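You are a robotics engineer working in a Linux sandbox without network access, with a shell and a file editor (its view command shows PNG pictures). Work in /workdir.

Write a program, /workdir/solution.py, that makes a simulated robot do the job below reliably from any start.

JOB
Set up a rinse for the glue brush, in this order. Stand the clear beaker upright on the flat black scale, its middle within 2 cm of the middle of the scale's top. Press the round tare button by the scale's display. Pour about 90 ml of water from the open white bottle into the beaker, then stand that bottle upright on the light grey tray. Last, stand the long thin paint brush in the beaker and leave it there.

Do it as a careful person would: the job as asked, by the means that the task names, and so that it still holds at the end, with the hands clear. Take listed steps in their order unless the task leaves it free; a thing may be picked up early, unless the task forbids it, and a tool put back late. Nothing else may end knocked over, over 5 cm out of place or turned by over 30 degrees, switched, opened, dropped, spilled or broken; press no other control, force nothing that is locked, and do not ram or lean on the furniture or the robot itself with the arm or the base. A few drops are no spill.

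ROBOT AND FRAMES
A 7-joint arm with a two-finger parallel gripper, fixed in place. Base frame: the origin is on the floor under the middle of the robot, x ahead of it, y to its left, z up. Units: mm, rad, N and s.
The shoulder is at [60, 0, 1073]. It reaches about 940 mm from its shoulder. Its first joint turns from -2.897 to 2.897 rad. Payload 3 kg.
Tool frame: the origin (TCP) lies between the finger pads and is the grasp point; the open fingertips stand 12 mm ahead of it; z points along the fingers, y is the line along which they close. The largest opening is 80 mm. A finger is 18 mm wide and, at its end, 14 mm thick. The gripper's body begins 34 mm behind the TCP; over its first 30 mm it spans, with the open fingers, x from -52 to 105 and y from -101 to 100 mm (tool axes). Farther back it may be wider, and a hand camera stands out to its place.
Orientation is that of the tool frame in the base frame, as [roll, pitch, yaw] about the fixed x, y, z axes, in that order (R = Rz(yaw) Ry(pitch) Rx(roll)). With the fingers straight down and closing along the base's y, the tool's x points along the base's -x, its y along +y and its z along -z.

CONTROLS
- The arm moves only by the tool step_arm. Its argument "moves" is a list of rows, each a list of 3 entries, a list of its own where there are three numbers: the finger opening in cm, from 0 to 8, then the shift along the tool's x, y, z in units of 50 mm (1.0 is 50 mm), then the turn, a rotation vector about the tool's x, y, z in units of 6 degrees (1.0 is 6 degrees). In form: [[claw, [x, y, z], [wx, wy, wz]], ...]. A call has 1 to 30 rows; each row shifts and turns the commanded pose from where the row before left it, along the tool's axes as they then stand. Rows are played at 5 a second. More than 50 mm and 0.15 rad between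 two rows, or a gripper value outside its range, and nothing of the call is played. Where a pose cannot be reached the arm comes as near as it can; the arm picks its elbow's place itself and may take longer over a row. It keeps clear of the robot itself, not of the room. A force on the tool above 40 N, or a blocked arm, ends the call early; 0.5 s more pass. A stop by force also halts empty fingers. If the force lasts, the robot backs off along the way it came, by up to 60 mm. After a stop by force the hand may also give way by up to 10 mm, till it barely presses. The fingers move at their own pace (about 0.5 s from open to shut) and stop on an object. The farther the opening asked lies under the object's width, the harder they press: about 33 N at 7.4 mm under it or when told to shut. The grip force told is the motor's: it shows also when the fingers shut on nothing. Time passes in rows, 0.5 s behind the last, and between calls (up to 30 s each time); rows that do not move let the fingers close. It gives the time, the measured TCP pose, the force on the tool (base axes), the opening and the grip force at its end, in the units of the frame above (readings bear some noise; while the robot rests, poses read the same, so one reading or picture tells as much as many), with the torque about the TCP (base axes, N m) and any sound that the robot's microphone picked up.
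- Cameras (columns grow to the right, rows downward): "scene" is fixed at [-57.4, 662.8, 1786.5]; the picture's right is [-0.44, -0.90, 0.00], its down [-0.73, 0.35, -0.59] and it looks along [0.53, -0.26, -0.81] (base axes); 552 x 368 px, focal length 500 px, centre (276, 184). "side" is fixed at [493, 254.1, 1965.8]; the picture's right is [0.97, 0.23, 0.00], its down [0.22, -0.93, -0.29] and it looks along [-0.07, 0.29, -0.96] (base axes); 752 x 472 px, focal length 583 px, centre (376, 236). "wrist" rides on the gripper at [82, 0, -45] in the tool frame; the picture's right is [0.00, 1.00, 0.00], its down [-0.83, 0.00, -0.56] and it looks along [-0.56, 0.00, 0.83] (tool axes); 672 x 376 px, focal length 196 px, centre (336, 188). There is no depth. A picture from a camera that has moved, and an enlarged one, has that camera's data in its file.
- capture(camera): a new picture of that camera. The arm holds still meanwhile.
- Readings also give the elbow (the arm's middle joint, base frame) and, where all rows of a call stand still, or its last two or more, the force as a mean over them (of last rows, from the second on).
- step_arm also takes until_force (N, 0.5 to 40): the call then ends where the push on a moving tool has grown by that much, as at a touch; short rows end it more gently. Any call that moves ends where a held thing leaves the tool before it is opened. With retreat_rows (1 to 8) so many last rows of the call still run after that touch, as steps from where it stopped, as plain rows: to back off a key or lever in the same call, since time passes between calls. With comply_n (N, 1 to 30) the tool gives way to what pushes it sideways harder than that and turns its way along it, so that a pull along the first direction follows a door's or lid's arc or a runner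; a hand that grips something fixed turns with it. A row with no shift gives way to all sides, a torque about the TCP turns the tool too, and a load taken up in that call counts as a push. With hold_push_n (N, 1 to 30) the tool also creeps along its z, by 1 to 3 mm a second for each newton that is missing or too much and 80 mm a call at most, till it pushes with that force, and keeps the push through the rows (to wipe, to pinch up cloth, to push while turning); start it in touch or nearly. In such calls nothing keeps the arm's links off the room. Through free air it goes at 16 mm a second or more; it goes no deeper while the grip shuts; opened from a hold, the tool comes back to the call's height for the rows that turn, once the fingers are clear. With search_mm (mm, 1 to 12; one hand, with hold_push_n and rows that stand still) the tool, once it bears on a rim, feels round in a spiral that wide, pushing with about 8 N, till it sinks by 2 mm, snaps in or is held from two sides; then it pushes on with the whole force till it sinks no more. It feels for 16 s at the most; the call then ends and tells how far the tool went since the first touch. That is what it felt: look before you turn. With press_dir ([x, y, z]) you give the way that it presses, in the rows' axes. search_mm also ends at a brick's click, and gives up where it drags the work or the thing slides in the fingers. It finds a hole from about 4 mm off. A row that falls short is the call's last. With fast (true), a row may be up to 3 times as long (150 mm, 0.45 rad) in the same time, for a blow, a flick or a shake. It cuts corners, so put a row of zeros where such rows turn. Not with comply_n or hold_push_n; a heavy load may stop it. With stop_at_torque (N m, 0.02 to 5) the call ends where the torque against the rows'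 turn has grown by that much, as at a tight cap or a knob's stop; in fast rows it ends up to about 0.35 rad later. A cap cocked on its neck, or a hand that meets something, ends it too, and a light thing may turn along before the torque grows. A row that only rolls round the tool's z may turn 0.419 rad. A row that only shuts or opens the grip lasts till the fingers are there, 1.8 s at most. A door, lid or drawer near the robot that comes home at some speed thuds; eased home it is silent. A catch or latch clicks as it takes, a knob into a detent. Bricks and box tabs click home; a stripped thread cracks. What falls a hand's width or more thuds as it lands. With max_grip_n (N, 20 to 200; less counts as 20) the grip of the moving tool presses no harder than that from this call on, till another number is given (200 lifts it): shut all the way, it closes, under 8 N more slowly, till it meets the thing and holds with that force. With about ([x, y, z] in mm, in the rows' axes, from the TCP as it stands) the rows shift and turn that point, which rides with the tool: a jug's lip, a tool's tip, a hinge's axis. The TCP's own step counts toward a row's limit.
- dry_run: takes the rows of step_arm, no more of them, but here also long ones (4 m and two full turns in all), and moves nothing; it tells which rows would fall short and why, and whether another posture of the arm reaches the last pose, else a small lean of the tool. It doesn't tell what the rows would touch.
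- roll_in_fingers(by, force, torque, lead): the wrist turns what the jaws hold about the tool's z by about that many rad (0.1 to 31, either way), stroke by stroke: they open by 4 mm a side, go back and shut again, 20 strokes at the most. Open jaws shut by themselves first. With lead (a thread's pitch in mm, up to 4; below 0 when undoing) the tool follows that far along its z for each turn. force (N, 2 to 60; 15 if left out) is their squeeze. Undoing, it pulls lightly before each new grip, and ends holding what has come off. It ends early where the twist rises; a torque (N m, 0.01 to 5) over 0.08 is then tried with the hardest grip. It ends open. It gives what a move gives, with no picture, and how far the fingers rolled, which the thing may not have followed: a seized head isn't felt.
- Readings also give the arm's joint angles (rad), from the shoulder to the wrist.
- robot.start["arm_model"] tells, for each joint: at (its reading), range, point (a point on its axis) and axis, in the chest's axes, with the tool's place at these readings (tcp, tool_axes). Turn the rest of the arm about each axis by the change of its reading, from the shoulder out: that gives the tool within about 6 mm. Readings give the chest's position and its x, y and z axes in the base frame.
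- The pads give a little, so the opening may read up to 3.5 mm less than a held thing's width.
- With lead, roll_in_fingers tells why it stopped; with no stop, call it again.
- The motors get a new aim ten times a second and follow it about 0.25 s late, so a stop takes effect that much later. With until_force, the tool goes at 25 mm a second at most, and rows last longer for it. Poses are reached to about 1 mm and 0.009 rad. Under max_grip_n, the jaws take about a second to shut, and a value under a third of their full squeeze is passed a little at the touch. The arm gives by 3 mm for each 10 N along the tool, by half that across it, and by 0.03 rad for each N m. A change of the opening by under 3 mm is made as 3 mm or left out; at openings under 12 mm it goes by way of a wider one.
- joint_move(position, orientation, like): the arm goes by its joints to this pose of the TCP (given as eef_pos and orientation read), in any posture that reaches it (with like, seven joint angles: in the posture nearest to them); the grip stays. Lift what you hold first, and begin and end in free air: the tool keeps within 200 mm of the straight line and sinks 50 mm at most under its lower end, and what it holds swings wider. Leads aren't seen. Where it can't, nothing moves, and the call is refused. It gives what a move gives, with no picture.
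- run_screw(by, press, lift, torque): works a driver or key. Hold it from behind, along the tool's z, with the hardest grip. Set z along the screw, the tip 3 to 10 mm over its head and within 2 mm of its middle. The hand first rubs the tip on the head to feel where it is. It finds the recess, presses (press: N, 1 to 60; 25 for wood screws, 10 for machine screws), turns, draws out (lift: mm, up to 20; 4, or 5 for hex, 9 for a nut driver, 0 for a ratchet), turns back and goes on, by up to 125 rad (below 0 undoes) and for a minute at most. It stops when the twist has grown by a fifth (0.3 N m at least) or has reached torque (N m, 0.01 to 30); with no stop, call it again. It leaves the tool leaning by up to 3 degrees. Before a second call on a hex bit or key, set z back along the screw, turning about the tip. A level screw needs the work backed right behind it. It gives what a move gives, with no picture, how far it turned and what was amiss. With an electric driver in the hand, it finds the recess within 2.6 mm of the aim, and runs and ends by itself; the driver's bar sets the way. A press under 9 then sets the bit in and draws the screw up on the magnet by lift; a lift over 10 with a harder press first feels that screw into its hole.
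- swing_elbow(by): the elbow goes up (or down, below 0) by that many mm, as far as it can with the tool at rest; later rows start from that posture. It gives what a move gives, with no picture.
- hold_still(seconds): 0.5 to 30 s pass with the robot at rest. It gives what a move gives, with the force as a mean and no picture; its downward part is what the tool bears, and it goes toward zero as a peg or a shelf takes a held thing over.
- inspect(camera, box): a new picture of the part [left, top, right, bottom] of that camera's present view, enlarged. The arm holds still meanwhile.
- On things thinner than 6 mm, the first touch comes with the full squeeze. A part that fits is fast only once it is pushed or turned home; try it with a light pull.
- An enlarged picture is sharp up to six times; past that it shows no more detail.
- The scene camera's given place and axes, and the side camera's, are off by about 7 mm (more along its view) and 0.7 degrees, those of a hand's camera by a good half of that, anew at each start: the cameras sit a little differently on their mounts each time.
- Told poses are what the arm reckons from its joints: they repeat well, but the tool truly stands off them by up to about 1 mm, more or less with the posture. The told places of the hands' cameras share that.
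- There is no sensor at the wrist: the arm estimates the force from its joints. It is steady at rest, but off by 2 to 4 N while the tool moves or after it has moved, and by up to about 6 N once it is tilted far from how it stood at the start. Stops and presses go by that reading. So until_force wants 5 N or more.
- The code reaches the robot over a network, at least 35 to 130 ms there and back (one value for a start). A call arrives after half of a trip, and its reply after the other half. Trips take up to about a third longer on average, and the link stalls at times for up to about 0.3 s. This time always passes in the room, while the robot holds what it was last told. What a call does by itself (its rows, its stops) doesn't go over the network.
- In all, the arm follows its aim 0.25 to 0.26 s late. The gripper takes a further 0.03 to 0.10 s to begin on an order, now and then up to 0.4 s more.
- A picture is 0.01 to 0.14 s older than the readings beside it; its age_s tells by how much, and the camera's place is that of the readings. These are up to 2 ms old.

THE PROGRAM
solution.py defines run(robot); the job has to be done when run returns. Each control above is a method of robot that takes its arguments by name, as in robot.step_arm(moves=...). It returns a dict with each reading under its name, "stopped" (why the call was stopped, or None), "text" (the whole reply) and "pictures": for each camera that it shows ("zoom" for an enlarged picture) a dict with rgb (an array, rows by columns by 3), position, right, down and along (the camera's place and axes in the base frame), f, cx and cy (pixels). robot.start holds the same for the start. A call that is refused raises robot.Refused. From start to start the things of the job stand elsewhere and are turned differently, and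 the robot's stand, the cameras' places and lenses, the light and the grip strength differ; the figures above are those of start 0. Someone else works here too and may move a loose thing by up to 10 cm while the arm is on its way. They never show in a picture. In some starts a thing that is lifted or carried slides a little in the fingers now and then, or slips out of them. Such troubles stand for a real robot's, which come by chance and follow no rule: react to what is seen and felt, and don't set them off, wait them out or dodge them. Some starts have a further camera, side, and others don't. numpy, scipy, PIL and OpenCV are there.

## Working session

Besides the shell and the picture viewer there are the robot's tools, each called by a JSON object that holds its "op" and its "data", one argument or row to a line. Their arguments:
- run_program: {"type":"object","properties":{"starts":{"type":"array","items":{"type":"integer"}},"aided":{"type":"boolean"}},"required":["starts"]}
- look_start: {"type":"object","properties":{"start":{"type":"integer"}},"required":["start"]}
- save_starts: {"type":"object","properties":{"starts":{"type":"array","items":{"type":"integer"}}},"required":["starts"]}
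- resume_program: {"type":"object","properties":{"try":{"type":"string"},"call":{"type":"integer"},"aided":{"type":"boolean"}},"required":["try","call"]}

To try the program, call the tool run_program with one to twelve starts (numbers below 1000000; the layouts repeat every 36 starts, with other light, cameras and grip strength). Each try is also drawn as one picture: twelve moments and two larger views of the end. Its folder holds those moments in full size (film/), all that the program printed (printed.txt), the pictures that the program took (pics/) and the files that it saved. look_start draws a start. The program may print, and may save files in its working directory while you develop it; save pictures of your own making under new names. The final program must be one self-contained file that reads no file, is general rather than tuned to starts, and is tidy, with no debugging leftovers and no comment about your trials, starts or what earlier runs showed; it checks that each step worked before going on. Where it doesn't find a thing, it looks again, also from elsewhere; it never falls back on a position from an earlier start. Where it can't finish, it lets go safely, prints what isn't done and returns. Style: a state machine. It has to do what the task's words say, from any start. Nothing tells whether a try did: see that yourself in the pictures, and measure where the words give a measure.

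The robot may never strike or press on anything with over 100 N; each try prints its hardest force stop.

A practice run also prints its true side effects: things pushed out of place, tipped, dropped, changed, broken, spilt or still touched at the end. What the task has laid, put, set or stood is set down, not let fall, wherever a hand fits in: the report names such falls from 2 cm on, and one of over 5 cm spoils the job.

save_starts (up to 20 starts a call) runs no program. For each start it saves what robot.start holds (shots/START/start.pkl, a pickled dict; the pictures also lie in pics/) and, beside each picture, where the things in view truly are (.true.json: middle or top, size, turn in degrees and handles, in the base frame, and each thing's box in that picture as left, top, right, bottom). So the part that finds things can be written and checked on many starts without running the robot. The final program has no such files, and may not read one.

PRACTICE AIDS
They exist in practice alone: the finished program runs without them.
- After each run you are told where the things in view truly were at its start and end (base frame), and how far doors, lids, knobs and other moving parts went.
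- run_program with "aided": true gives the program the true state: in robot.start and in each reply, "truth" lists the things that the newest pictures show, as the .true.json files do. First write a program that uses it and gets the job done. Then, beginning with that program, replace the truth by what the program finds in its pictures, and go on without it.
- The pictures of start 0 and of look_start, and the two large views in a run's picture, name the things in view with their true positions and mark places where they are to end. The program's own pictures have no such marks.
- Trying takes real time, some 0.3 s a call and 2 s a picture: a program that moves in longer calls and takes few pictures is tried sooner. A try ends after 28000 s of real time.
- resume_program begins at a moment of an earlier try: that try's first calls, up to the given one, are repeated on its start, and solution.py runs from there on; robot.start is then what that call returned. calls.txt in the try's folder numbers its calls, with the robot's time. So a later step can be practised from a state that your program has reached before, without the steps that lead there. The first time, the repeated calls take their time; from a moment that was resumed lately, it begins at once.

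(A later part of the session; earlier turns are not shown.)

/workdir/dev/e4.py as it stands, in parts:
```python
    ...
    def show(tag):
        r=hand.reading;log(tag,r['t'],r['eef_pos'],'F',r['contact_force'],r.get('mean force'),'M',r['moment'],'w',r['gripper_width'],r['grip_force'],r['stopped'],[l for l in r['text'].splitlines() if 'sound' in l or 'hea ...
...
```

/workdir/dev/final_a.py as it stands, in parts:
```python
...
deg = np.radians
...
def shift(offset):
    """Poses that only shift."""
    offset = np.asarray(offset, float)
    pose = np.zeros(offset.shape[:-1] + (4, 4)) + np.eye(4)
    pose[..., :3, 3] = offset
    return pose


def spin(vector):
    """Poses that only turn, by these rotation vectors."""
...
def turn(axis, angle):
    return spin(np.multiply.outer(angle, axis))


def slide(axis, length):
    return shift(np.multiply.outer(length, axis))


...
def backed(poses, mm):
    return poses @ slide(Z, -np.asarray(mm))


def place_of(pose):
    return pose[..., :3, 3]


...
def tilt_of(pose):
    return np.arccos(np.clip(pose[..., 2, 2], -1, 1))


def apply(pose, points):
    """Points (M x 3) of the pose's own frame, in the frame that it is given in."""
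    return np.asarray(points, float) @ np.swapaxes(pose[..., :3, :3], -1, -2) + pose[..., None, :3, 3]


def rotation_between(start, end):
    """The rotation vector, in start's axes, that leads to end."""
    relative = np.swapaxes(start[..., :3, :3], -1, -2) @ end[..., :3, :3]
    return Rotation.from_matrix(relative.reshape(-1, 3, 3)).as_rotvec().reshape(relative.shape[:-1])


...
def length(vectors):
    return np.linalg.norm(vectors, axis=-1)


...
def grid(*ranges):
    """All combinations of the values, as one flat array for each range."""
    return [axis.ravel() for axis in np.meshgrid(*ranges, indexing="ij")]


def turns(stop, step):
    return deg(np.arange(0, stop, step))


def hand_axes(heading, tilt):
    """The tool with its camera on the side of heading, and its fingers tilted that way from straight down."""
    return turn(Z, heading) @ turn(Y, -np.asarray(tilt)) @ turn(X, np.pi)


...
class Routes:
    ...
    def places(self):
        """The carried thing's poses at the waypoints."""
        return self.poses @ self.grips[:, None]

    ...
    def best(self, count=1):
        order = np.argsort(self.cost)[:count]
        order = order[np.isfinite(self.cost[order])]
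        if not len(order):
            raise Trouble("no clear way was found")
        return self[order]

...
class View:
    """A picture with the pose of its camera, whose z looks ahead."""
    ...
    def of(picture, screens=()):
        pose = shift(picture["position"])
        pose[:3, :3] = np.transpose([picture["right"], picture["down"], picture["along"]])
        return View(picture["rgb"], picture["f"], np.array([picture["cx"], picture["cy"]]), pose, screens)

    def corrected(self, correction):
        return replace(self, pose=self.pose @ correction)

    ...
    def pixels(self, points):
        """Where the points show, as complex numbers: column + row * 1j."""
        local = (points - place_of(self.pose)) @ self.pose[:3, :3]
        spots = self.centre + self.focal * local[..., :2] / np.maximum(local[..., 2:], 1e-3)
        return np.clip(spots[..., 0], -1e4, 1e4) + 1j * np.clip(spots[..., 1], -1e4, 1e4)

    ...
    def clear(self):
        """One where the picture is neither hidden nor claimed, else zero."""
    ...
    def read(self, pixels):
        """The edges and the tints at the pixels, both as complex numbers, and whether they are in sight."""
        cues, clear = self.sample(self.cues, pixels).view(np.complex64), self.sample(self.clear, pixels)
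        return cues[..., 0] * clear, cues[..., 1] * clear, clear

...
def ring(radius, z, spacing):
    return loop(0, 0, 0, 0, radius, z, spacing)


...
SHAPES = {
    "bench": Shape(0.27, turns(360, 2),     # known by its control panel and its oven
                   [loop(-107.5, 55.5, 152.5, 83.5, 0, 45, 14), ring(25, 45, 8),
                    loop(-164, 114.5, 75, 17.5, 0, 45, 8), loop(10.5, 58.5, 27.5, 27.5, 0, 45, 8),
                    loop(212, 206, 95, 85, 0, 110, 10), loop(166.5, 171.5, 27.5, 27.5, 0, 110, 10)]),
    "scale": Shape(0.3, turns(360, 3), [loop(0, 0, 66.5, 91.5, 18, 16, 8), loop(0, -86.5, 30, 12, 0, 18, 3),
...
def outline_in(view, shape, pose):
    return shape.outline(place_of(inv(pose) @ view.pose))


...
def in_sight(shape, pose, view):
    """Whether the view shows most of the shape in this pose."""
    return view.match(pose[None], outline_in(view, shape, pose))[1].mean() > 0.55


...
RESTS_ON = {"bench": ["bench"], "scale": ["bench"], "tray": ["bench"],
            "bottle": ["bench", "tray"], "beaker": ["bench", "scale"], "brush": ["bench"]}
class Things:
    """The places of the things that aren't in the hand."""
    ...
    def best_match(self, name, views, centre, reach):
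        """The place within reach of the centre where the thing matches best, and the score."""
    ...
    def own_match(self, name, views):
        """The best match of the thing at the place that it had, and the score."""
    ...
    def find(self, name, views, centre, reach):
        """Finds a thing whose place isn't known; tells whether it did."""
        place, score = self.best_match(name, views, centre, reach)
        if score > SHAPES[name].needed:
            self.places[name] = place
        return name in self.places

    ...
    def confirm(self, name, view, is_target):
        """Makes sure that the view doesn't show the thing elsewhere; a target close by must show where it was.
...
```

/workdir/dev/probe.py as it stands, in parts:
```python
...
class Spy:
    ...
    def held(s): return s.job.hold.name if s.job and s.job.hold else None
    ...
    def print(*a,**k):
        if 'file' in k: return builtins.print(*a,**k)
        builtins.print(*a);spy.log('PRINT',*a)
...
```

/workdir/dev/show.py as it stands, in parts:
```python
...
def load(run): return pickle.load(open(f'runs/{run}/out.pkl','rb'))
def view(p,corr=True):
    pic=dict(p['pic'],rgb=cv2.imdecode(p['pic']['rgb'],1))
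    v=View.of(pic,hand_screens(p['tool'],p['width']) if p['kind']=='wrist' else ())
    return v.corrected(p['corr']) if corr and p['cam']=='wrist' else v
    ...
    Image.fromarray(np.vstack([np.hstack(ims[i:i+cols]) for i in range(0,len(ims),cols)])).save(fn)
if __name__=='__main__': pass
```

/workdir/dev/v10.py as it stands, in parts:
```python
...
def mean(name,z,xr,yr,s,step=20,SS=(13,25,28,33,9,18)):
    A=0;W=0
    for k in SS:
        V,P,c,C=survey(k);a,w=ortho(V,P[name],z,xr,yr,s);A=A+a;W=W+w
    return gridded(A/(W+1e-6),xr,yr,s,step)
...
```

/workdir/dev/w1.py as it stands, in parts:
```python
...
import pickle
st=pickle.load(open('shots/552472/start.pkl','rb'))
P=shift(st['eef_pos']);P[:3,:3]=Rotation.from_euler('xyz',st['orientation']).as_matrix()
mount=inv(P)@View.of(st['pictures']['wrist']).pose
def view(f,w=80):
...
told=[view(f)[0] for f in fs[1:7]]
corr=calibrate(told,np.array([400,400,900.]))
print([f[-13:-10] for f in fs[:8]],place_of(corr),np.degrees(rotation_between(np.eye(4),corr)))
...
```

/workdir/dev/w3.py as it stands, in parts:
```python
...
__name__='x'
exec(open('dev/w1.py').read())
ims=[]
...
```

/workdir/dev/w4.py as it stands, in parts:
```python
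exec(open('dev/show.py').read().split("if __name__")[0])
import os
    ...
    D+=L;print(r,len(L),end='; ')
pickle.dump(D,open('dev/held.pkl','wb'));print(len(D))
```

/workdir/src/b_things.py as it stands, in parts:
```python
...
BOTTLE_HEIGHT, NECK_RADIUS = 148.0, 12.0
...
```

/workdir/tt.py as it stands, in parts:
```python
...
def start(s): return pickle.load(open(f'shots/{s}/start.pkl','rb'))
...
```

View /workdir/dev/out.png

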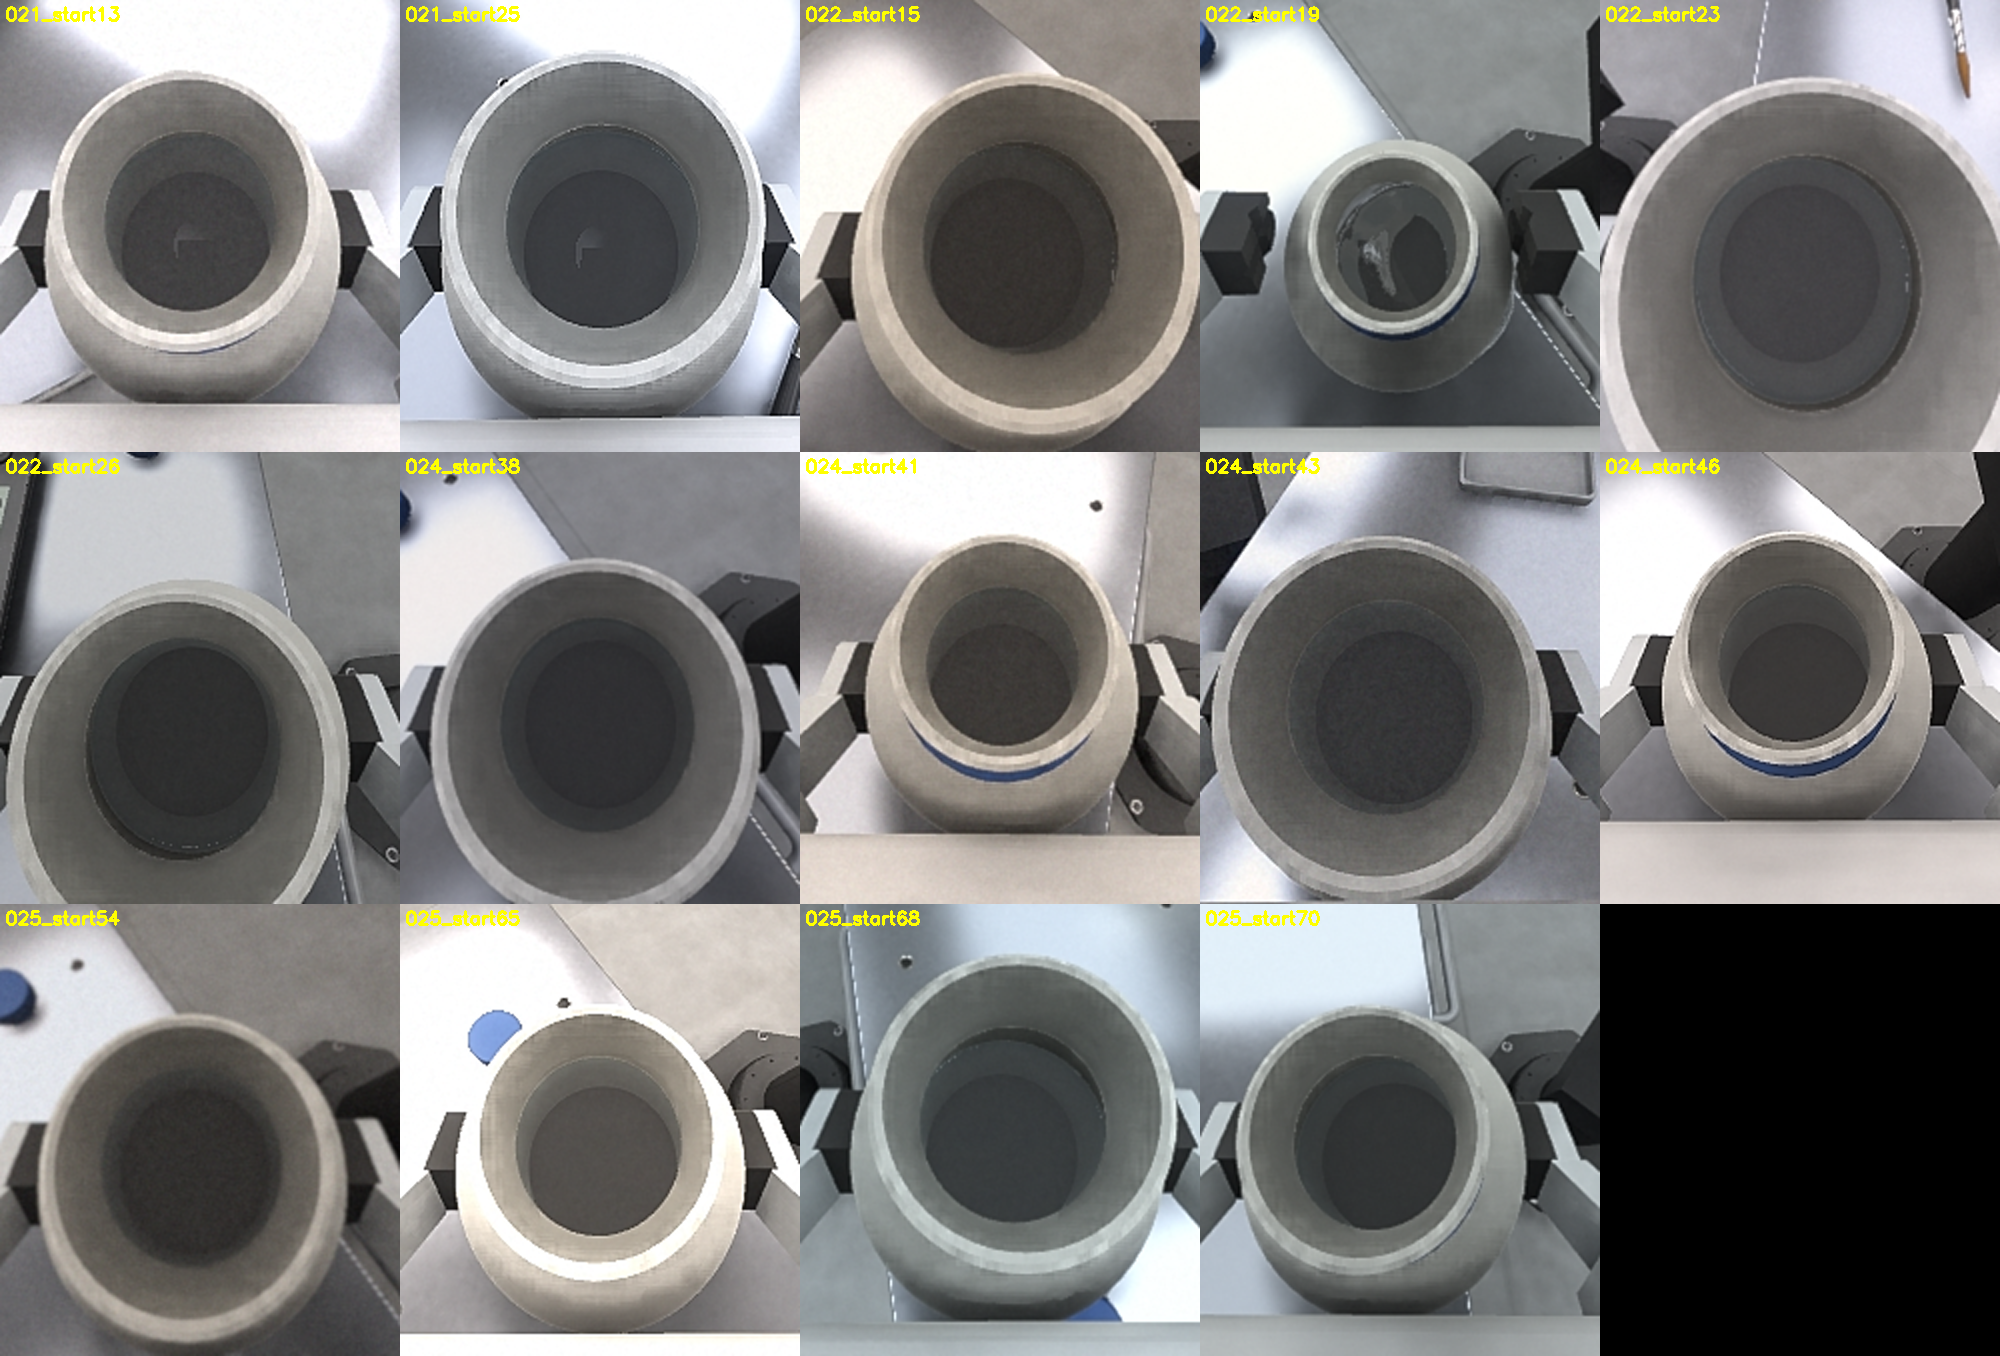

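```bash
cd /workdir && cat > dev/w6.py <<'E'
exec(open('dev/show.py').read().split("if __name__")[0])
from scipy.optimize import minimize
D=pickle.load(open('dev/held.pkl','rb'))
first={}
for p in D: first.setdefault(p['run'],p)
A=turns(360,6);C=np.c_[np.cos(A),np.sin(A)]
def circ(r,z): return np.c_[r*C,np.full(len(A),z)]
def sc(v,poses,r,z,d):
    o=v.read(v.pixels(apply(poses,circ(r+d,z))))[1].real;i=v.read(v.pixels(apply(poses,circ(r-d,z))))[1].real
    return np.tanh(5*(o-i)).mean(1)
out=[]
for r,p in first.items():
    if p['width']<55: continue
    v=replace(view(p),screens=());P=p['tool']@p['grip'];res=[]
    for z,rs in((148,np.arange(9,13.5,.1)),(130,np.arange(8,13.5,.1))):
        x,y=grid(np.arange(-3,3.1,.15),np.arange(-3,3.1,.15));best=(0,)
        for R in rs:
            s=sc(v,P@shift(np.c_[x,y,0*x]),R,z,.3);k=s.argmax()
            if s[k]>best[0]: best=(s[k],R,x[k],y[k])
        res+=best
    out.append(res);print(r,np.round(res,2).tolist(),'f',round(v.focal),place_of(inv(P)@v.pose))
np.set_printoptions(precision=2);print(np.median(out,0),np.std(out,0))
E
python dev/w6.py
```

```text
021_start13 [0.95, 11.6, -0.75, -0.6, 0.69, 11.5, -0.9, -0.6] f 196 [ -7.3  -2.  186.3]
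021_start22 [0.93, 11.5, 1.05, -1.2, 0.78, 11.5, 0.9, -0.9] f 196 [ -8.2   1.  187.2]
021_start25 [0.95, 11.7, -0.6, -0.75, 0.77, 11.6, -0.75, -0.75] f 196 [ -6.1  -0.4 180.5]
022_start12 [0.96, 11.3, -1.8, -0.6, 0.68, 11.4, -1.8, -0.75] f 196 [ -7.6  -3.3 182.9]
022_start15 [0.97, 11.6, 1.8, 0.6, 0.72, 11.6, 1.65, 0.75] f 196 [ -1.4   3.1 180.5]
022_start16 [0.96, 11.8, 0.75, -0.6, 0.54, 11.7, 0.6, -0.75] f 196 [ -0.8  -1.7 182.3]
022_start19 [0.23, 10.3, -3.0, -2.85, 0.98, 9.3, -0.0, -0.75] f 196 [ -4.1  -1.5 181.6]
022_start20 [0.95, 11.6, -0.3, 0.15, 0.76, 11.6, -0.6, 0.15] f 196 [ -9.9   2.2 191.2]
022_start23 [0.73, 11.6, 0.15, -0.3, 0.7, 11.5, -0.0, -0.3] f 196 [  0.1   0.6 174.6]
022_start26 [0.76, 11.9, -1.05, -0.0, 0.71, 11.8, -1.05, -0.15] f 196 [  1.   -1.8 183.9]
024_start24 [0.94, 12.1, -0.0, -0.75, 0.66, 11.8, -0.3, -0.6] f 196 [ -5.5  -0.2 182.3]
024_start38 [0.9, 11.4, -0.0, 0.6, 0.59, 11.5, -0.15, 0.45] f 196 [ -0.8   0.2 182. ]
024_start39 [0.95, 11.7, -0.15, -0.6, 0.58, 11.6, -0.3, -0.45] f 196 [ -1.5   2.3 185.3]
024_start41 [0.93, 11.5, -0.0, 0.15, 0.68, 11.5, -0.15, 0.15] f 196 [ -8.2   0.7 192.3]
024_start42 [0.95, 11.7, 1.05, -0.45, 0.73, 11.6, 0.75, -0.3] f 196 [ -4.6   0.7 182.9]
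024_start43 [0.95, 11.9, -0.6, 0.15, 0.39, 9.4, -2.25, -0.75] f 196 [ -2.8  -1.4 181.7]
024_start44 [0.9, 11.5, -0.9, -0.3, 0.7, 11.4, -1.05, -0.15] f 196 [ -8.2   4.2 189.4]
024_start46 [0.96, 11.7, -0.3, -0.3, 0.65, 11.7, -0.6, -0.45] f 196 [ -9.2  -1.6 193.6]
025_start54 [0.94, 11.8, -0.45, -0.45, 0.46, 11.7, -0.45, -0.6] f 196 [ -1.8  -1.4 186.3]
025_start63 [0.96, 11.8, 0.3, 0.3, 0.53, 11.6, 0.15, 0.3] f 196 [ -2.3   2.5 180. ]
025_start65 [0.92, 11.7, 0.45, -0.45, 0.69, 11.6, 0.3, -0.45] f 196 [ -4.4  -1.2 189.9]
025_start67 [0.95, 11.7, -0.45, -0.9, 0.8, 11.6, -0.75, -0.75] f 196 [ -7.8   3.6 187.7]
025_start68 [0.96, 11.6, -0.6, 0.15, 0.77, 11.5, -0.75, 0.3] f 196 [ -6.8   2.2 181.8]
025_start69 [0.94, 11.8, 1.35, -0.15, 0.8, 11.6, 0.9, -0.15] f 196 [ -7.7  -4.4 187.9]
025_start70 [0.93, 11.7, -0.6, -0.15, 0.75, 11.6, -0.6, -0.3] f 196 [ -5.   -4.  190.8]
025_start71 [0.95, 11.7, -1.2, 0.75, 0.78, 11.6, -1.35, 0.75] f 196 [ -6.7   4.1 186.2]
[ 0.95 11.7  -0.3  -0.3   0.7  11.6  -0.38 -0.38] [0.14 0.31 0.98 0.69 0.12 0.6  0.85 0.47]
```

```bash
cd /workdir && grep -H "TRUTH MOVED" runs/0*/log.txt | cut -c6-170 | python -c "
import sys,re,numpy as np
for l in sys.stdin:
    m=re.findall(r'\[([-\d.]+), ([-\d.]+), ([-\d.]+)\]',l)
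    if len(m)==2:
        d=np.linalg.norm(np.array(m[0],float)[:2]-np.array(m[1],float)[:2])
        if d>15: print(l.strip()[:60].replace('/log.txt',''),round(d))
"; python - <<'E'
import pickle,glob,numpy as np
for f in sorted(glob.glob('/workdir/runs/02[245]*/calls.pkl')):
    T=pickle.load(open(f,'rb'))[-1]['T']
    if 'tray' not in T: continue
    a=np.radians(T['tray']['yaw']);d=np.subtract(T['bottle']['centre'],T['tray']['centre'])
    print(f.split('/')[3],round(d[0]*np.cos(a)+d[1]*np.sin(a)),round(-d[0]*np.sin(a)+d[1]*np.cos(a)),T['bottle']['centre'][2],T['bottle']['tilt'],end=' | ')
E
```

```text
018_start0:[62 130s] TRUTH MOVED beaker [653.0, 418. 54
018_start27:[254 365s] TRUTH MOVED brush [173.0, 524 73
019_start4:[36 91s] TRUTH MOVED beaker [608.0, 419.0 111
019_start4:[46 119s] TRUTH MOVED beaker [517.0, 354. 34
019_start4:[49 127s] TRUTH MOVED beaker [537.0, 327. 191
019_start4:[54 136s] TRUTH MOVED beaker [725.0, 367. 179
019_start4:[55 137s] TRUTH MOVED beaker [571.0, 276. 47
019_start4:[64 170s] TRUTH MOVED beaker [584.0, 244. 92
019_start4:[67 178s] TRUTH MOVED beaker [539.0, 324. 191
019_start4:[72 186s] TRUTH MOVED beaker [728.0, 362. 184
019_start4:[73 188s] TRUTH MOVED beaker [555.0, 299. 76
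019_start4:[82 228s] TRUTH MOVED beaker [582.0, 246. 85
019_start4:[85 236s] TRUTH MOVED beaker [541.0, 320. 191
019_start4:[87 242s] TRUTH MOVED beaker [728.0, 358. 178
019_start4:[88 244s] TRUTH MOVED beaker [574.0, 269. 34
019_start4:[97 279s] TRUTH MOVED beaker [577.0, 255. 29
019_start4:[106 302s] TRUTH MOVED beaker [582.0, 246 18
019_start4:[115 331s] TRUTH MOVED beaker [582.0, 246 17
019_start9:[55 123s] TRUTH MOVED beaker [516.0, 395. 64
021_start13:[347 459s] TRUTH MOVED brush [690.0, 269 22
024_start38:[228 248s] TRUTH MOVED brush [202.0, 438 57
024_start39:[208 241s] TRUTH MOVED brush [39.0, 585. 94
025_start67:[24 58s] TRUTH MOVED beaker [390.0, 583. 54
022_start12 0 2 981.0 0 | 022_start15 1 -6 981.0 1 | 022_start16 2 1 981.0 1 | 022_start19 2 1 981.0 0 | 022_start20 1 1 981.0 0 | 022_start23 0 1 981.0 0 | 022_start24 5 5 980.0 6 | 022_start26 1 1 981.0 0 | 024_start24 1 0 981.0 0 | 024_start38 -1 1 981.0 1 | 024_start39 0 0 981.0 0 | 024_start41 -1 -1 981.0 1 | 024_start42 1 1 981.0 0 | 024_start43 1 0 981.0 0 | 024_start44 -1 1 981.0 1 | 024_start46 0 -2 981.0 0 | 025_start53 0 0 981.0 0 | 025_start54 -1 0 981.0 0 | 025_start63 1 0 981.0 0 | 025_start65 0 0 981.0 0 | 025_start67 -1 0 981.0 1 | 025_start68 1 -3 981.0 0 | 025_start69 1 0 981.0 1 | 025_start70 -1 -1 981.0 0 | 025_start71 1 -1 981.0 0 | 
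```

```bash
cd /workdir && cat > dev/w7.py <<'E'
exec(open('dev/show.py').read().split("if __name__")[0])
BORE=np.vstack([ring(11.6,z,2) for z in (148,130)])
def bore_scores(view,poses):
    inward=0.35*np.cross(Z,BORE[:,3:])
    (_,outer,clear),(_,inner,_)=(view.read(view.pixels(apply(poses,BORE[:,:3]+side))) for side in(-inward,inward))
    contrast=(np.tanh(5*(outer-inner).real)*(clear==1)).reshape(len(poses),2,-1)
    return contrast.mean(2)/np.maximum(clear.reshape(len(poses),2,-1).mean(2),0.6)
def by_bore(grip,view,tool):
    view,mouth=replace(view,screens=()),slide(Z,BOTTLE_HEIGHT)
    angles,aside,sag=grid(np.arange(-22,22.1,0.5),np.arange(-2.5,2.6,0.5),np.arange(-5,2.1,1))
    grips=turn(Y,deg(angles))@slide(Y,aside)@grip@slide(Z,sag)
    grip=grips[bore_scores(view,tool@grips).sum(1).argmax()]
    ticks=[-1,0,1]
    x,y,z,roll,pitch=grid(ticks,ticks,ticks,np.arange(-2,3),np.arange(-4,5))
    for step in (1,0.6,0.3):
        grips=grip@mouth@shift(step*np.c_[.3*x,.3*y,z])@spin(step*deg(1.5)*np.c_[roll,pitch,0*x])@inv(mouth)
        scores=bore_scores(view,tool@grips);k=scores.sum(1).argmax();grip=grips[k]
    return grip,scores[k]
nominal=inv(backed(slide(Z,83)@hand_axes(0.0,deg(60)),3.5))
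if __name__=='__main__':
  D=pickle.load(open('dev/held.pkl','rb'));R=[];t0=time.time()
  for p in D[int(sys.argv[1])::2]:
    if p['width']<55: continue
    g,s=by_bore(nominal,view(p),p['tool']);P=p['tool']@g;N=p['tool']@nominal;t=p['T']['bottle']
    R.append(dict(run=p['run'],n=p['n'],s=s,g=g,P=P,N=N,t=t,used=p['tool']@p['grip']))
  pickle.dump(R,open(f'dev/w7_{sys.argv[1]}.pkl','wb'));print((time.time()-t0)/len(R))
E
export OMP_NUM_THREADS=1; python dev/w7.py 0 & python dev/w7.py 1; wait
cat > dev/w8.py <<'E'
__name__='x'
exec(open('dev/w7.py').read())
R=sorted(pickle.load(open('dev/w7_0.pkl','rb'))+pickle.load(open('dev/w7_1.pkl','rb')),key=lambda r:(r['run'],r['n']))
from itertools import groupby
for run,L in groupby(R,key=lambda r:r['run']):
    L=list(L);s=np.array([r['s'] for r in L])
    rel=np.array([np.r_[place_of(inv(nominal)@r['g']),np.degrees(rotation_between(nominal,r['g']))[:2]] for r in L])
    te=np.array([np.degrees(tilt_of(r['P']))-r['t']['tilt'] for r in L]);tn=np.array([np.degrees(tilt_of(r['N']))-r['t']['tilt'] for r in L])
    ok=s.min(1)>.3
    print(run,f'n {len(L)} ok {ok.sum()} smin',np.round(s.min(0),2).tolist(),'first',rel[:4].mean(0),'last',rel[-3:].mean(0),f'tilt err fit {np.abs(te[ok]).max():.1f} nominal {np.abs(tn).max():.1f}')
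E
python dev/w8.py
```

```text
0.1799262141229309
0.18361207530423132
021_start13 n 39 ok 26 smin [0.5899999737739563, 0.1599999964237213] first [-1.7 -1.   1.  -0.   0.4] last [-3.2 -1.1  0.6 -0.   0.8] tilt err fit 2.0 nominal 0.9
021_start22 n 48 ok 30 smin [0.3799999952316284, 0.07000000029802322] first [-1.   0.6 -0.2  0.9  1. ] last [ 0.7  1.6 -0.4  1.   0.3] tilt err fit 0.9 nominal 1.0
021_start25 n 78 ok 39 smin [0.3700000047683716, 0.029999999329447746] first [-3.7 -0.4  1.1 -0.2  0.6] last [-1.6  1.   0.6  0.1  1.4] tilt err fit 2.3 nominal 7.6
022_start12 n 42 ok 22 smin [0.4099999964237213, -0.009999999776482582] first [-3.5 -2.5 -1.4 -0.9  0.4] last [-3.6 -1.9 -1.4 -0.6  0.3] tilt err fit 1.3 nominal 0.8
022_start15 n 47 ok 25 smin [0.2199999988079071, -0.029999999329447746] first [1.4 1.3 0.6 0.3 0.3] last [ 8.3  0.7 -5.7  0.3 -3. ] tilt err fit 1.0 nominal 3.9
022_start16 n 52 ok 29 smin [0.36000001430511475, 0.009999999776482582] first [-0.8 -2.1  0.5 -0.9  0.3] last [-1.8 -1.1  0.5 -0.6  0.5] tilt err fit 1.5 nominal 0.6
022_start19 n 43 ok 22 smin [0.2199999988079071, -0.029999999329447746] first [ 3.1  0.4 -0.7  0.3 -1.5] last [ 1.1 -1.3  0.2 -0.3 -0.5] tilt err fit 1.5 nominal 7.5
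022_start20 n 33 ok 19 smin [0.47999998927116394, 0.18000000715255737] first [-3.9  0.6  0.8  0.1  1.5] last [-4.4  0.8  0.2  0.1  1.8] tilt err fit 1.7 nominal 0.7
022_start23 n 54 ok 32 smin [0.6399999856948853, -0.03999999910593033] first [-0.7  0.5 -0.1  0.2  0.5] last [-0.2 -1.5 -0.5 -0.6  0.3] tilt err fit 1.1 nominal 0.5
022_start24 n 40 ok 26 smin [0.8799999952316284, 0.17000000178813934] first [-4.9 -1.8  1.1 -1.   1.1] last [-15.3  -0.3  -1.2   0.    7.2] tilt err fit 2.6 nominal 6.5
022_start26 n 40 ok 25 smin [0.8799999952316284, 0.10000000149011612] first [-1.1 -1.8  2.  -0.4  0. ] last [-1.8 -1.1  1.2 -0.3  0.2] tilt err fit 1.3 nominal 0.7
024_start24 n 35 ok 16 smin [0.8899999856948853, 0.07000000029802322] first [-2.5  1.   1.6  1.   0.9] last [-4.2  1.4  1.4  1.   1.4] tilt err fit 1.8 nominal 0.9
024_start38 n 42 ok 20 smin [0.9100000262260437, 0.07999999821186066] first [-2.6  0.2  0.1 -0.   0.5] last [-2.6  0.7 -0.2 -0.   0.8] tilt err fit 1.2 nominal 0.7
024_start39 n 35 ok 16 smin [0.8899999856948853, 0.12999999523162842] first [-1.4 -0.4  1.  -0.   0.4] last [-2.2  0.8  0.8  0.3  0.7] tilt err fit 1.3 nominal 0.5
024_start41 n 32 ok 18 smin [0.9100000262260437, 0.18000000715255737] first [-0.3  0.6  0.7  0.3  0.3] last [-1.9 -0.1  0.4  0.1  1.1] tilt err fit 2.0 nominal 0.6
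024_start42 n 43 ok 23 smin [0.49000000953674316, 0.12999999523162842] first [-2.1 -0.4  0.   0.1  1. ] last [-1.7  0.4 -0.3  0.4  0.5] tilt err fit 1.7 nominal 0.8
024_start43 n 41 ok 17 smin [0.41999998688697815, 0.05999999865889549] first [-3.8 -0.9  0.5 -0.   0.9] last [-2.3 -1.4  0.3 -0.3  0.7] tilt err fit 2.0 nominal 0.6
024_start44 n 41 ok 24 smin [0.8500000238418579, 0.17000000178813934] first [-2.   1.3 -0.2  1.   0.5] last [-0.4 -0.2 -0.8  0.   0.5] tilt err fit 1.3 nominal 1.1
024_start46 n 49 ok 31 smin [0.2800000011920929, 0.10000000149011612] first [-2.9 -1.2  0.4 -0.6  0.5] last [-3.   0.3 -1.5 -0.   0.3] tilt err fit 1.8 nominal 0.7
025_start53 n 41 ok 20 smin [0.4099999964237213, 0.05000000074505806] first [-1.1 -0.3  0.2 -0.1  0.3] last [-1.9 -0.5  0.3  0.   2.4] tilt err fit 1.8 nominal 0.8
025_start54 n 37 ok 16 smin [0.8500000238418579, 0.09000000357627869] first [-0.6 -1.2  0.2 -0.2  0.3] last [-1.4 -0.5 -0.2 -0.1  0.6] tilt err fit 1.2 nominal 0.6
025_start63 n 41 ok 24 smin [0.5799999833106995, -0.0] first [-0.7 -0.1 -0.4 -0.1  0.6] last [-1.5  0.1 -0.3  0.   1. ] tilt err fit 1.5 nominal 0.4
025_start65 n 50 ok 32 smin [0.41999998688697815, 0.09000000357627869] first [-1.4 -0.8 -0.1 -0.4  1. ] last [-1.3 -0.4 -0.2 -0.3  0.6] tilt err fit 1.4 nominal 0.8
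025_start67 n 34 ok 16 smin [0.8700000047683716, 0.14000000059604645] first [-1.8  0.5  0.3  0.2  0.8] last [-3.5  0.3  0.   0.   1.5] tilt err fit 1.9 nominal 0.5
025_start68 n 48 ok 31 smin [0.36000001430511475, 0.05000000074505806] first [-3.   0.2 -0.5  0.2  0.8] last [-3.2  0.7 -0.5  0.3  0.7] tilt err fit 3.4 nominal 0.5
025_start69 n 34 ok 14 smin [0.75, 0.15000000596046448] first [-3.2 -1.   1.2 -0.2  1.8] last [-1.6 -1.4  0.9 -0.4  1.2] tilt err fit 1.8 nominal 0.9
025_start70 n 42 ok 27 smin [0.8500000238418579, 0.1899999976158142] first [-1.7 -1.6 -0.2 -0.4  0.3] last [-2.  -1.4 -0.6 -0.3  0.1] tilt err fit 1.1 nominal 1.1
025_start71 n 41 ok 29 smin [0.49000000953674316, 0.20000000298023224] first [-3.5  0.9 -0.1  0.2  0.9] last [-0.1  1.6 -0.2  0.4  0.5] tilt err fit 1.7 nominal 0.7
```

```bash
cd /workdir && cat > dev/w9.py <<'E'
exec(open('dev/show.py').read().split("if __name__")[0])
MOUTH_END,NECK_END=ring(11.65,148,2),ring(11.65,float(sys.argv[2]),2)
def hollow(view,poses,edge,gain=5):
    inward=0.35*np.cross(Z,edge[:,3:])
    (_,outer,clear),(_,inner,_)=(view.read(view.pixels(apply(poses,edge[:,:3]+side))) for side in(-inward,inward))
    return (np.tanh(gain*(outer-inner).real)*(clear==1)).mean(1)/np.maximum(clear.mean(1),0.6)
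def by_bore(grip,view,tool):
    view,mouth=replace(view,screens=()),slide(Z,BOTTLE_HEIGHT)
    angles,aside,sag=grid(np.arange(-22,22.1,0.5),np.arange(-2.5,2.6,0.5),np.arange(-5,2.1,1))
    grips=turn(Y,deg(angles))@slide(Y,aside)@grip@slide(Z,sag)
    s=hollow(view,tool@grips,MOUTH_END);g1=grip=grips[s.argmax()];s1=s.max()
    ticks=[-1,0,1]
    x,y,z,roll,pitch=grid(ticks,ticks,ticks,np.arange(-2,3),np.arange(-4,5))
    for step in (1,0.6,0.3):
        grips=grip@mouth@shift(step*np.c_[.3*x,.3*y,z])@spin(step*deg(1.5)*np.c_[roll,pitch,0*x])@inv(mouth)
        scores=np.c_[hollow(view,tool@grips,MOUTH_END),hollow(view,tool@grips,NECK_END,8)];k=scores.sum(1).argmax();grip=grips[k]
    return g1,s1,grip,scores[k]
nominal=inv(backed(slide(Z,83)@hand_axes(0.0,deg(60)),3.5))
if __name__=='__main__':
  D=pickle.load(open('dev/held.pkl','rb'));R=[];t0=time.time()
  for p in D[int(sys.argv[1])::2]:
    if p['width']<55: continue
    g1,s1,g,s=by_bore(nominal,view(p),p['tool']);P=p['tool']@g;N=p['tool']@nominal;t=p['T']['bottle']
    R.append(dict(run=p['run'],n=p['n'],s=s,g=g,g1=g1,s1=s1,P=P,N=N,t=t,used=p['tool']@p['grip']))
  pickle.dump(R,open(f'dev/w7_{sys.argv[1]}.pkl','wb'));print((time.time()-t0)/len(R))
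E
export OMP_NUM_THREADS=1; python dev/w9.py 0 129.3 & python dev/w9.py 1 129.3; wait
cat > dev/w8.py <<'E'
__name__='x'
exec(open('dev/w7.py').read())
R=sorted(pickle.load(open('dev/w7_0.pkl','rb'))+pickle.load(open('dev/w7_1.pkl','rb')),key=lambda r:(r['run'],r['n']))
bad=('021_start25','022_start15','022_start19','022_start24')
f=lambda g:np.r_[place_of(inv(nominal)@g),np.degrees(rotation_between(nominal,g))[:2],apply(inv(nominal)@g,[[0,0,148]])[0]-[0,0,148]]
G=[r for r in R if r['run'] not in bad]
s=np.array([r['s'] for r in G]);s1=np.array([r['s1'] for r in G]);rel=np.array([f(r['g']) for r in G]);rel1=np.array([f(r['g1']) for r in G]);tilt=np.array([np.degrees(tilt_of(r['N'])) for r in G])
for lo,hi in((-1,.1),(.1,.2),(.2,.3),(.3,.4),(.4,.5),(.5,.6),(.6,1)):
    m=(s[:,1]>lo)&(s[:,1]<=hi);print('neck',lo,hi,m.sum(),'upright',(m&(tilt<10)).sum(),'mean',rel[m].mean(0)[:5],'sd',rel[m].std(0)[:5],'max',abs(rel[m]).max(0)[:5])
for lo,hi in((0,.3),(.3,.4),(.4,.5),(.5,.7),(.7,1)):
    m=(s1>lo)&(s1<=hi)
    if m.any(): print('mouth',lo,hi,m.sum(),'mean',rel1[m].mean(0)[5:],'sd',rel1[m].std(0)[5:],'max',abs(rel1[m]).max(0)[5:])
for r in R:
    if r['run'] in bad and r['n']%2==0 and length(f(r['g'])[:3])>4.5: print(r['run'],r['n'],f"{r['s1']:.2f} {r['s'][1]:.2f}",f(r['g1'])[[0,4]],f(r['g'])[[0,2,4]],f"tilt nom {np.degrees(tilt_of(r['N'])):.0f} fit {np.degrees(tilt_of(r['P'])):.0f} true {r['t']['tilt']}")
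E
python dev/w8.py
```

```text
0.17300407065329654
0.17968687598598182
neck -1 0.1 45 upright 0 mean [ 5.9 -0.4  1.5 -0.1 -2.6] sd [12.1  9.7  0.9  3.8  5.2] max [28.9 14.8  3.9  5.7 12.1]
neck 0.1 0.2 96 upright 0 mean [ 6.  -0.7  1.6 -0.2 -2.6] sd [12.2  9.5  1.3  3.7  5. ] max [31.4 14.8  4.9  5.7 13.4]
neck 0.2 0.3 193 upright 2 mean [ 1.4 -0.6  1.3 -0.2 -0.6] sd [8.5 8.6 1.2 3.4 3.4] max [29.5 15.1  5.4  5.7 12.5]
neck 0.3 0.4 100 upright 6 mean [-0.5  0.3  1.   0.2  0.1] sd [5.8 6.9 1.1 2.7 2.3] max [22.5 15.1  3.9  5.7  8.6]
neck 0.4 0.5 46 upright 8 mean [-1.4  0.2  0.4  0.2  0.4] sd [2.1 1.3 0.8 0.5 0.7] max [5.  3.3 1.8 1.5 2. ]
neck 0.5 0.6 40 upright 16 mean [-0.6  0.1  0.4  0.1  0.2] sd [1.5 1.4 0.6 0.6 0.5] max [4.6 3.2 1.6 1.5 1.1]
neck 0.6 1 474 upright 459 mean [-1.5  0.   0.1  0.1  0.5] sd [1.7 1.  0.7 0.5 0.5] max [5.3 3.3 2.3 1.5 2.1]
mouth 0.5 0.7 26 mean [-0.6 -0.2  0.8] sd [1.  0.4 1. ] max [2.7 1.  2. ]
mouth 0.7 1 968 mean [-0.3 -0.2  0.3] sd [1.2 0.6 0.9] max [5.  2.  2.1]
021_start25 380 0.88 0.15 [-1.5  1. ] [ 4.8  1.  -1.5] tilt nom 60 fit 59 true 61
021_start25 394 0.77 0.26 [-1.5  1. ] [ 3.8  1.4 -1.1] tilt nom 88 fit 86 true 88
021_start25 400 0.81 0.26 [-1.5  1. ] [ 2.4  1.2 -0.5] tilt nom 88 fit 88 true 89
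021_start25 404 0.77 0.23 [-1.5  1. ] [ 7.2  1.4 -2.3] tilt nom 88 fit 86 true 89
021_start25 410 0.62 0.15 [-2.2  1.5] [ 2.5  1.3 -0.5] tilt nom 89 fit 88 true 89
021_start25 420 0.95 0.85 [-1.5  1. ] [-5.   0.8  2.5] tilt nom 0 fit 2 true 0
022_start15 102 0.84 0.03 [-3.7  2.5] [18.5  1.8 -6.2] tilt nom 60 fit 54 true 60
022_start15 168 0.65 0.02 [-2.9  2. ] [ 9.1  3.4 -2.5] tilt nom 92 fit 89 true 92
022_start15 174 0.63 0.14 [-4.4  3. ] [ 6.8  1.5 -1.5] tilt nom 93 fit 92 true 92
022_start15 184 0.83 0.85 [-0.8  0.5] [ 6.8 -6.2 -2.5] tilt nom 0 fit 2 true 3
022_start15 186 0.81 0.83 [-0.8  0.5] [ 7.  -6.2 -2.5] tilt nom 0 fit 2 true 3
022_start15 188 0.68 0.79 [-0.8  0.5] [ 6.8 -6.2 -2.5] tilt nom 0 fit 2 true 3
022_start15 190 0.79 0.78 [-1.6  1. ] [ 8.  -5.9 -2.9] tilt nom 0 fit 3 true 4
022_start15 192 0.85 0.78 [-0.8  0.5] [ 7.  -5.9 -2.5] tilt nom 0 fit 3 true 3
022_start15 194 0.80 0.76 [-0.8  0.5] [ 6.9 -5.9 -2.5] tilt nom 0 fit 2 true 3
022_start15 196 0.86 0.79 [-0.8  0.5] [ 6.8 -5.9 -2.5] tilt nom 0 fit 2 true 3
022_start15 198 0.76 0.81 [-1.6  1. ] [ 7.1 -5.9 -2.5] tilt nom 1 fit 2 true 3
022_start15 200 0.93 0.80 [-1.6  1. ] [ 8.4 -5.2 -2.9] tilt nom 0 fit 3 true 3
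022_start15 202 0.71 0.86 [-0.8  0.5] [ 9.  -5.8 -3.4] tilt nom 0 fit 3 true 3
022_start19 78 0.29 0.47 [12.5 -8. ] [ 28.1  -2.  -14. ] tilt nom 1 fit 15 true 8
022_start19 128 0.82 0.11 [-0.  0.] [ 29.2   4.  -11.4] tilt nom 63 fit 51 true 62
022_start19 132 0.81 0.04 [-0.  0.] [ 28.7   4.2 -11.4] tilt nom 65 fit 54 true 64
022_start19 136 0.81 -0.06 [-0.7  0.5] [-5.9  1.3  2.6] tilt nom 68 fit 70 true 66
022_start19 140 0.78 0.08 [-0.  0.] [-0.1  1.9  0. ] tilt nom 70 fit 70 true 69
022_start19 144 0.78 0.01 [-0.  0.] [-10.    2.7   3.9] tilt nom 73 fit 77 true 72
022_start19 148 0.81 0.10 [-0.  0.] [12.2  2.8 -5. ] tilt nom 75 fit 71 true 74
022_start19 152 0.78 0.09 [-0.  0.] [0.  1.8 0. ] tilt nom 78 fit 78 true 77
022_start19 156 0.80 0.07 [-0.7  0.5] [ 2.6  1.7 -0.9] tilt nom 80 fit 79 true 79
022_start19 160 0.79 0.16 [-0.  0.] [ 3.9  1.8 -1.5] tilt nom 83 fit 81 true 82
022_start19 164 0.73 0.22 [-0.7  0.5] [ 7.7  1.7 -3. ] tilt nom 85 fit 83 true 84
022_start19 168 0.75 0.19 [-0.  0.] [ 6.2  2.  -2.4] tilt nom 88 fit 85 true 86
022_start19 172 0.71 0.24 [-0.  0.] [ 5.   2.  -1.9] tilt nom 90 fit 88 true 88
022_start19 176 0.69 0.12 [-0.  0.] [ 7.4  2.2 -3. ] tilt nom 91 fit 88 true 90
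022_start19 180 0.68 0.12 [-0.  0.] [ 1.6  2.1 -0.6] tilt nom 92 fit 91 true 91
022_start19 184 0.66 0.11 [-0.  0.] [12.1  2.8 -4.8] tilt nom 92 fit 88 true 91
022_start19 188 0.71 0.07 [-0.  0.] [ 9.   3.9 -3.4] tilt nom 93 fit 89 true 91
022_start19 194 0.69 0.06 [-0.  0.] [12.1  3.5 -4.8] tilt nom 93 fit 88 true 92
022_start24 108 0.96 0.46 [ 3.7 -2.5] [-3.9 -0.6  0.5] tilt nom 0 fit 1 true 1
022_start24 110 0.94 0.78 [-0.7  0.5] [-8.5 -0.8  3.5] tilt nom 0 fit 3 true 3
022_start24 112 0.94 0.79 [ 0.8 -0.5] [-8.3 -1.1  3.1] tilt nom 0 fit 3 true 3
022_start24 114 0.94 0.83 [ 0.8 -0.5] [-7.8 -1.1  3. ] tilt nom 0 fit 3 true 3
022_start24 116 0.97 0.96 [-4.5  3. ] [-11.9  -1.1   6. ] tilt nom 0 fit 6 true 6
022_start24 118 0.93 0.96 [-4.5  3. ] [-12.3  -1.4   6. ] tilt nom 0 fit 6 true 6
022_start24 120 0.97 0.95 [-4.5  3. ] [-13.3  -0.7   6.4] tilt nom 0 fit 6 true 6
022_start24 122 0.98 0.77 [-4.5  3. ] [-13.2  -1.3   6.4] tilt nom 25 fit 31 true 31
022_start24 124 0.95 0.44 [-4.5  3. ] [-13.5  -1.6   6.6] tilt nom 50 fit 57 true 56
022_start24 126 0.94 0.58 [-4.5  3. ] [-13.4  -0.6   6.4] tilt nom 60 fit 67 true 66
022_start24 180 0.85 0.31 [-4.5  3. ] [-12.5   0.3   6. ] tilt nom 85 fit 91 true 91
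022_start24 190 0.92 0.85 [-4.5  3. ] [-14.8  -1.4   7. ] tilt nom 0 fit 7 true 6
022_start24 192 0.96 0.85 [-3.8  2.5] [-14.9  -1.7   7. ] tilt nom 0 fit 7 true 6
022_start24 194 0.96 0.86 [-4.5  3. ] [-14.6  -1.4   7. ] tilt nom 0 fit 7 true 6
022_start24 196 0.96 0.88 [-4.5  3. ] [-14.3  -1.2   6.9] tilt nom 0 fit 7 true 6
022_start24 198 0.96 0.87 [-3.8  2.5] [-14.4  -1.2   6.8] tilt nom 0 fit 7 true 6
022_start24 200 0.95 0.89 [-3.8  2.5] [-13.6  -1.3   6.4] tilt nom 0 fit 6 true 6
022_start24 202 0.95 0.93 [-3.8  2.5] [-13.9  -1.5   6.6] tilt nom 0 fit 7 true 6
022_start24 204 0.96 0.91 [-3.8  2.5] [-12.9  -1.3   6.1] tilt nom 0 fit 6 true 6
022_start24 206 0.95 0.95 [-3.8  2.5] [-13.3  -1.6   6.4] tilt nom 0 fit 7 true 6
```

```bash
cd /workdir && for d in runs/026_*; do echo "$d: $(tr '\n' ';' < $d/printed.txt)"; done; grep -h "PRINT.*isn't where" runs/02[245]*/log.txt | sed 's/^\[[^]]*\] PRINT //' | sort | uniq -c; grep -H -B3 "PRINT.*isn't where" runs/02[45]*/log.txt | cut -c6-200 | grep -v STATE | head -60
```

```text
runs/026_start157848: take_beaker: the tray isn't where it was;poured 89.8 g;all done;
runs/026_start199299: poured 91.9 g;all done;
runs/026_start219655: poured 90.9 g;take_brush: the brush isn't where it was;all done;
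runs/026_start352902: poured 91.5 g;all done;
runs/026_start353869: poured 88.7 g;all done;
runs/026_start386364: poured 90.1 g;take_brush: the brush isn't where it was;all done;
runs/026_start483621: poured 89.3 g;all done;
runs/026_start49291: poured 91.1 g;all done;
runs/026_start543484: poured 90.7 g;all done;
runs/026_start552472: take_beaker: the beaker isn't where it was;poured 88.5 g;take_bottle: the tray isn't where it was;take_bottle: the tray isn't where it was;take_bottle: the tray isn't where it was;all done;
runs/026_start69656: tare: the brush isn't where it was;poured 91.2 g;all done;
runs/026_start822064: poured 91.5 g;place_brush: the arm stopped short (stopped in row 3: the held thing left the tool; the commanded pose is now the measured one);check: the hand can't get a view from above;all done;
      4 take_beaker: the beaker isn't where it was
      3 take_brush: the brush isn't where it was
024_start38/log.txt-[23 56s]   watch  tray 0.44 beaker 0.29/0.29 brush 0.32 | beaker [-1.   0.5]
024_start38/log.txt-[25 60s]   watch  tray 0.44 beaker 0.19/0.19 brush 0.30 | beaker [-1.   0.5]
024_start38/log.txt-[27 62s]   watch  tray 0.40 beaker 0.09/0.10 | beaker [-1.   0.5]
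024_start38/log.txt:[27 62s] PRINT take_beaker: the beaker isn't where it was

024_start38/log.txt-[227 245s]   watch  tray 0.24 brush 0.31 | brush [-0.7  2.5] -0.1
024_start38/log.txt-[228 248s] TRUTH MOVED brush [202.0, 438.0, 905.0] -52.0 -> [253.0, 463.0, 905.0] -40.0 tilt 54
024_start38/log.txt-[229 248s]   watch  brush 0.01/0.30 | brush [-51.7 -22.5] -12.1
024_start38/log.txt:[229 248s] PRINT take_brush: the brush isn't where it was

024_start39/log.txt-[207 238s]   watch  brush 0.31 | brush [-1.7  1.3] -0.4
024_start39/log.txt-[208 241s] TRUTH MOVED brush [39.0, 585.0, 905.0] 155.0 -> [66.0, 675.0, 905.0] 133.0 tilt 0
024_start39/log.txt-[209 241s]   watch  brush -0.00/0.30 | brush [-28.7 -88.7] 21.6
024_start39/log.txt:[209 241s] PRINT take_brush: the brush isn't where it was

025_start67/log.txt-[23 54s]   watch  tray 0.44 beaker 0.31/0.31 brush 0.27 | beaker [-2.1  0.9]
025_start67/log.txt-[24 58s] TRUTH MOVED beaker [390.0, 583.0, 938.0] 60.0 -> [368.0, 632.0, 938.0] 56.0 tilt 0
025_start67/log.txt-[25 58s]   watch  tray 0.36 beaker 0.07/0.28 | beaker [ 19.9 -48.1]
025_start67/log.txt:[25 58s] PRINT take_beaker: the beaker isn't where it was
```

```bash
cd /workdir && cat > dev/w10.py <<'E'
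import sys
run,name,lo,hi=sys.argv[1:5];sys.argv=['',run]
__name__='x'
src=open('dev/w1.py').read().replace("st=pickle.load(open('shots/552472/start.pkl','rb'))","st=pickle.load(open('shots/'+sys.argv[1].split('start')[1]+'/start.pkl','rb'))")
exec(src)
T=Things();views=[v.corrected(corr) for v in told]
sc=View.of(st['pictures']['scene']).pose
c=np.mean([place_of(v.pose) for v in views],0)*[1,1,0]+[0,0,900]
for n in RESTS_ON: print(n,T.find(n,views,c,500),place_of(T.places[n]),end='; ')
print();ims=[]
for f in fs:
    n=int(f[-13:-10])
    if int(lo)<=n<=int(hi):
        v=view(f,80)[0].corrected(corr);T.alarms.clear()
        try: T.confirm(name,v,False);r='ok'
        except Moved: r='ALARM'
        print(n,r,in_sight(SHAPES[name],T.places[name],v),round(T.own_match(name,[v])[1],2),end=' | ')
        if r!='ok':
            p,s=T.best_match(name,[v],place_of(T.places[name]),115);print('rival',place_of(p),s)
            im=cv2.resize(v.rgb,None,fx=1.5,fy=1.5)
            for P,col in((T.places[name],(0,255,0)),(p,(255,0,0))):
                for z in v.pixels(apply(P,outline_in(v,SHAPES[name],P)[:,:3])): cv2.circle(im,(int(z.real*1.5),int(z.imag*1.5)),1,col,-1)
            ims.append(im)
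if ims: Image.fromarray(np.vstack(ims[:2])).save(f'dev/al_{name}.png')
E
sed -i 's/np.array(\[400,400,900.\])/np.mean([place_of(v.pose) for v in told],0)*[1,1,0]+[0,0,900]/' dev/w1.py; ls shots | tr '\n' ' '
```

```text
0 1 10 11 12 13 14 15 16 17 18 19 2 20 21 22 23 24 25 26 27 28 29 3 30 31 32 33 34 35 4 5 552472 6 7 8 9 
```

{"op": "save_starts", "data": {
  "starts": [157848,69656]
}}

```text
shots/157848: start.pkl, pics/000_scene.true.json, pics/000_wrist.true.json, pics/000_side.true.json
shots/69656: start.pkl, pics/000_scene.true.json, pics/000_wrist.true.json, pics/000_side.true.json
```

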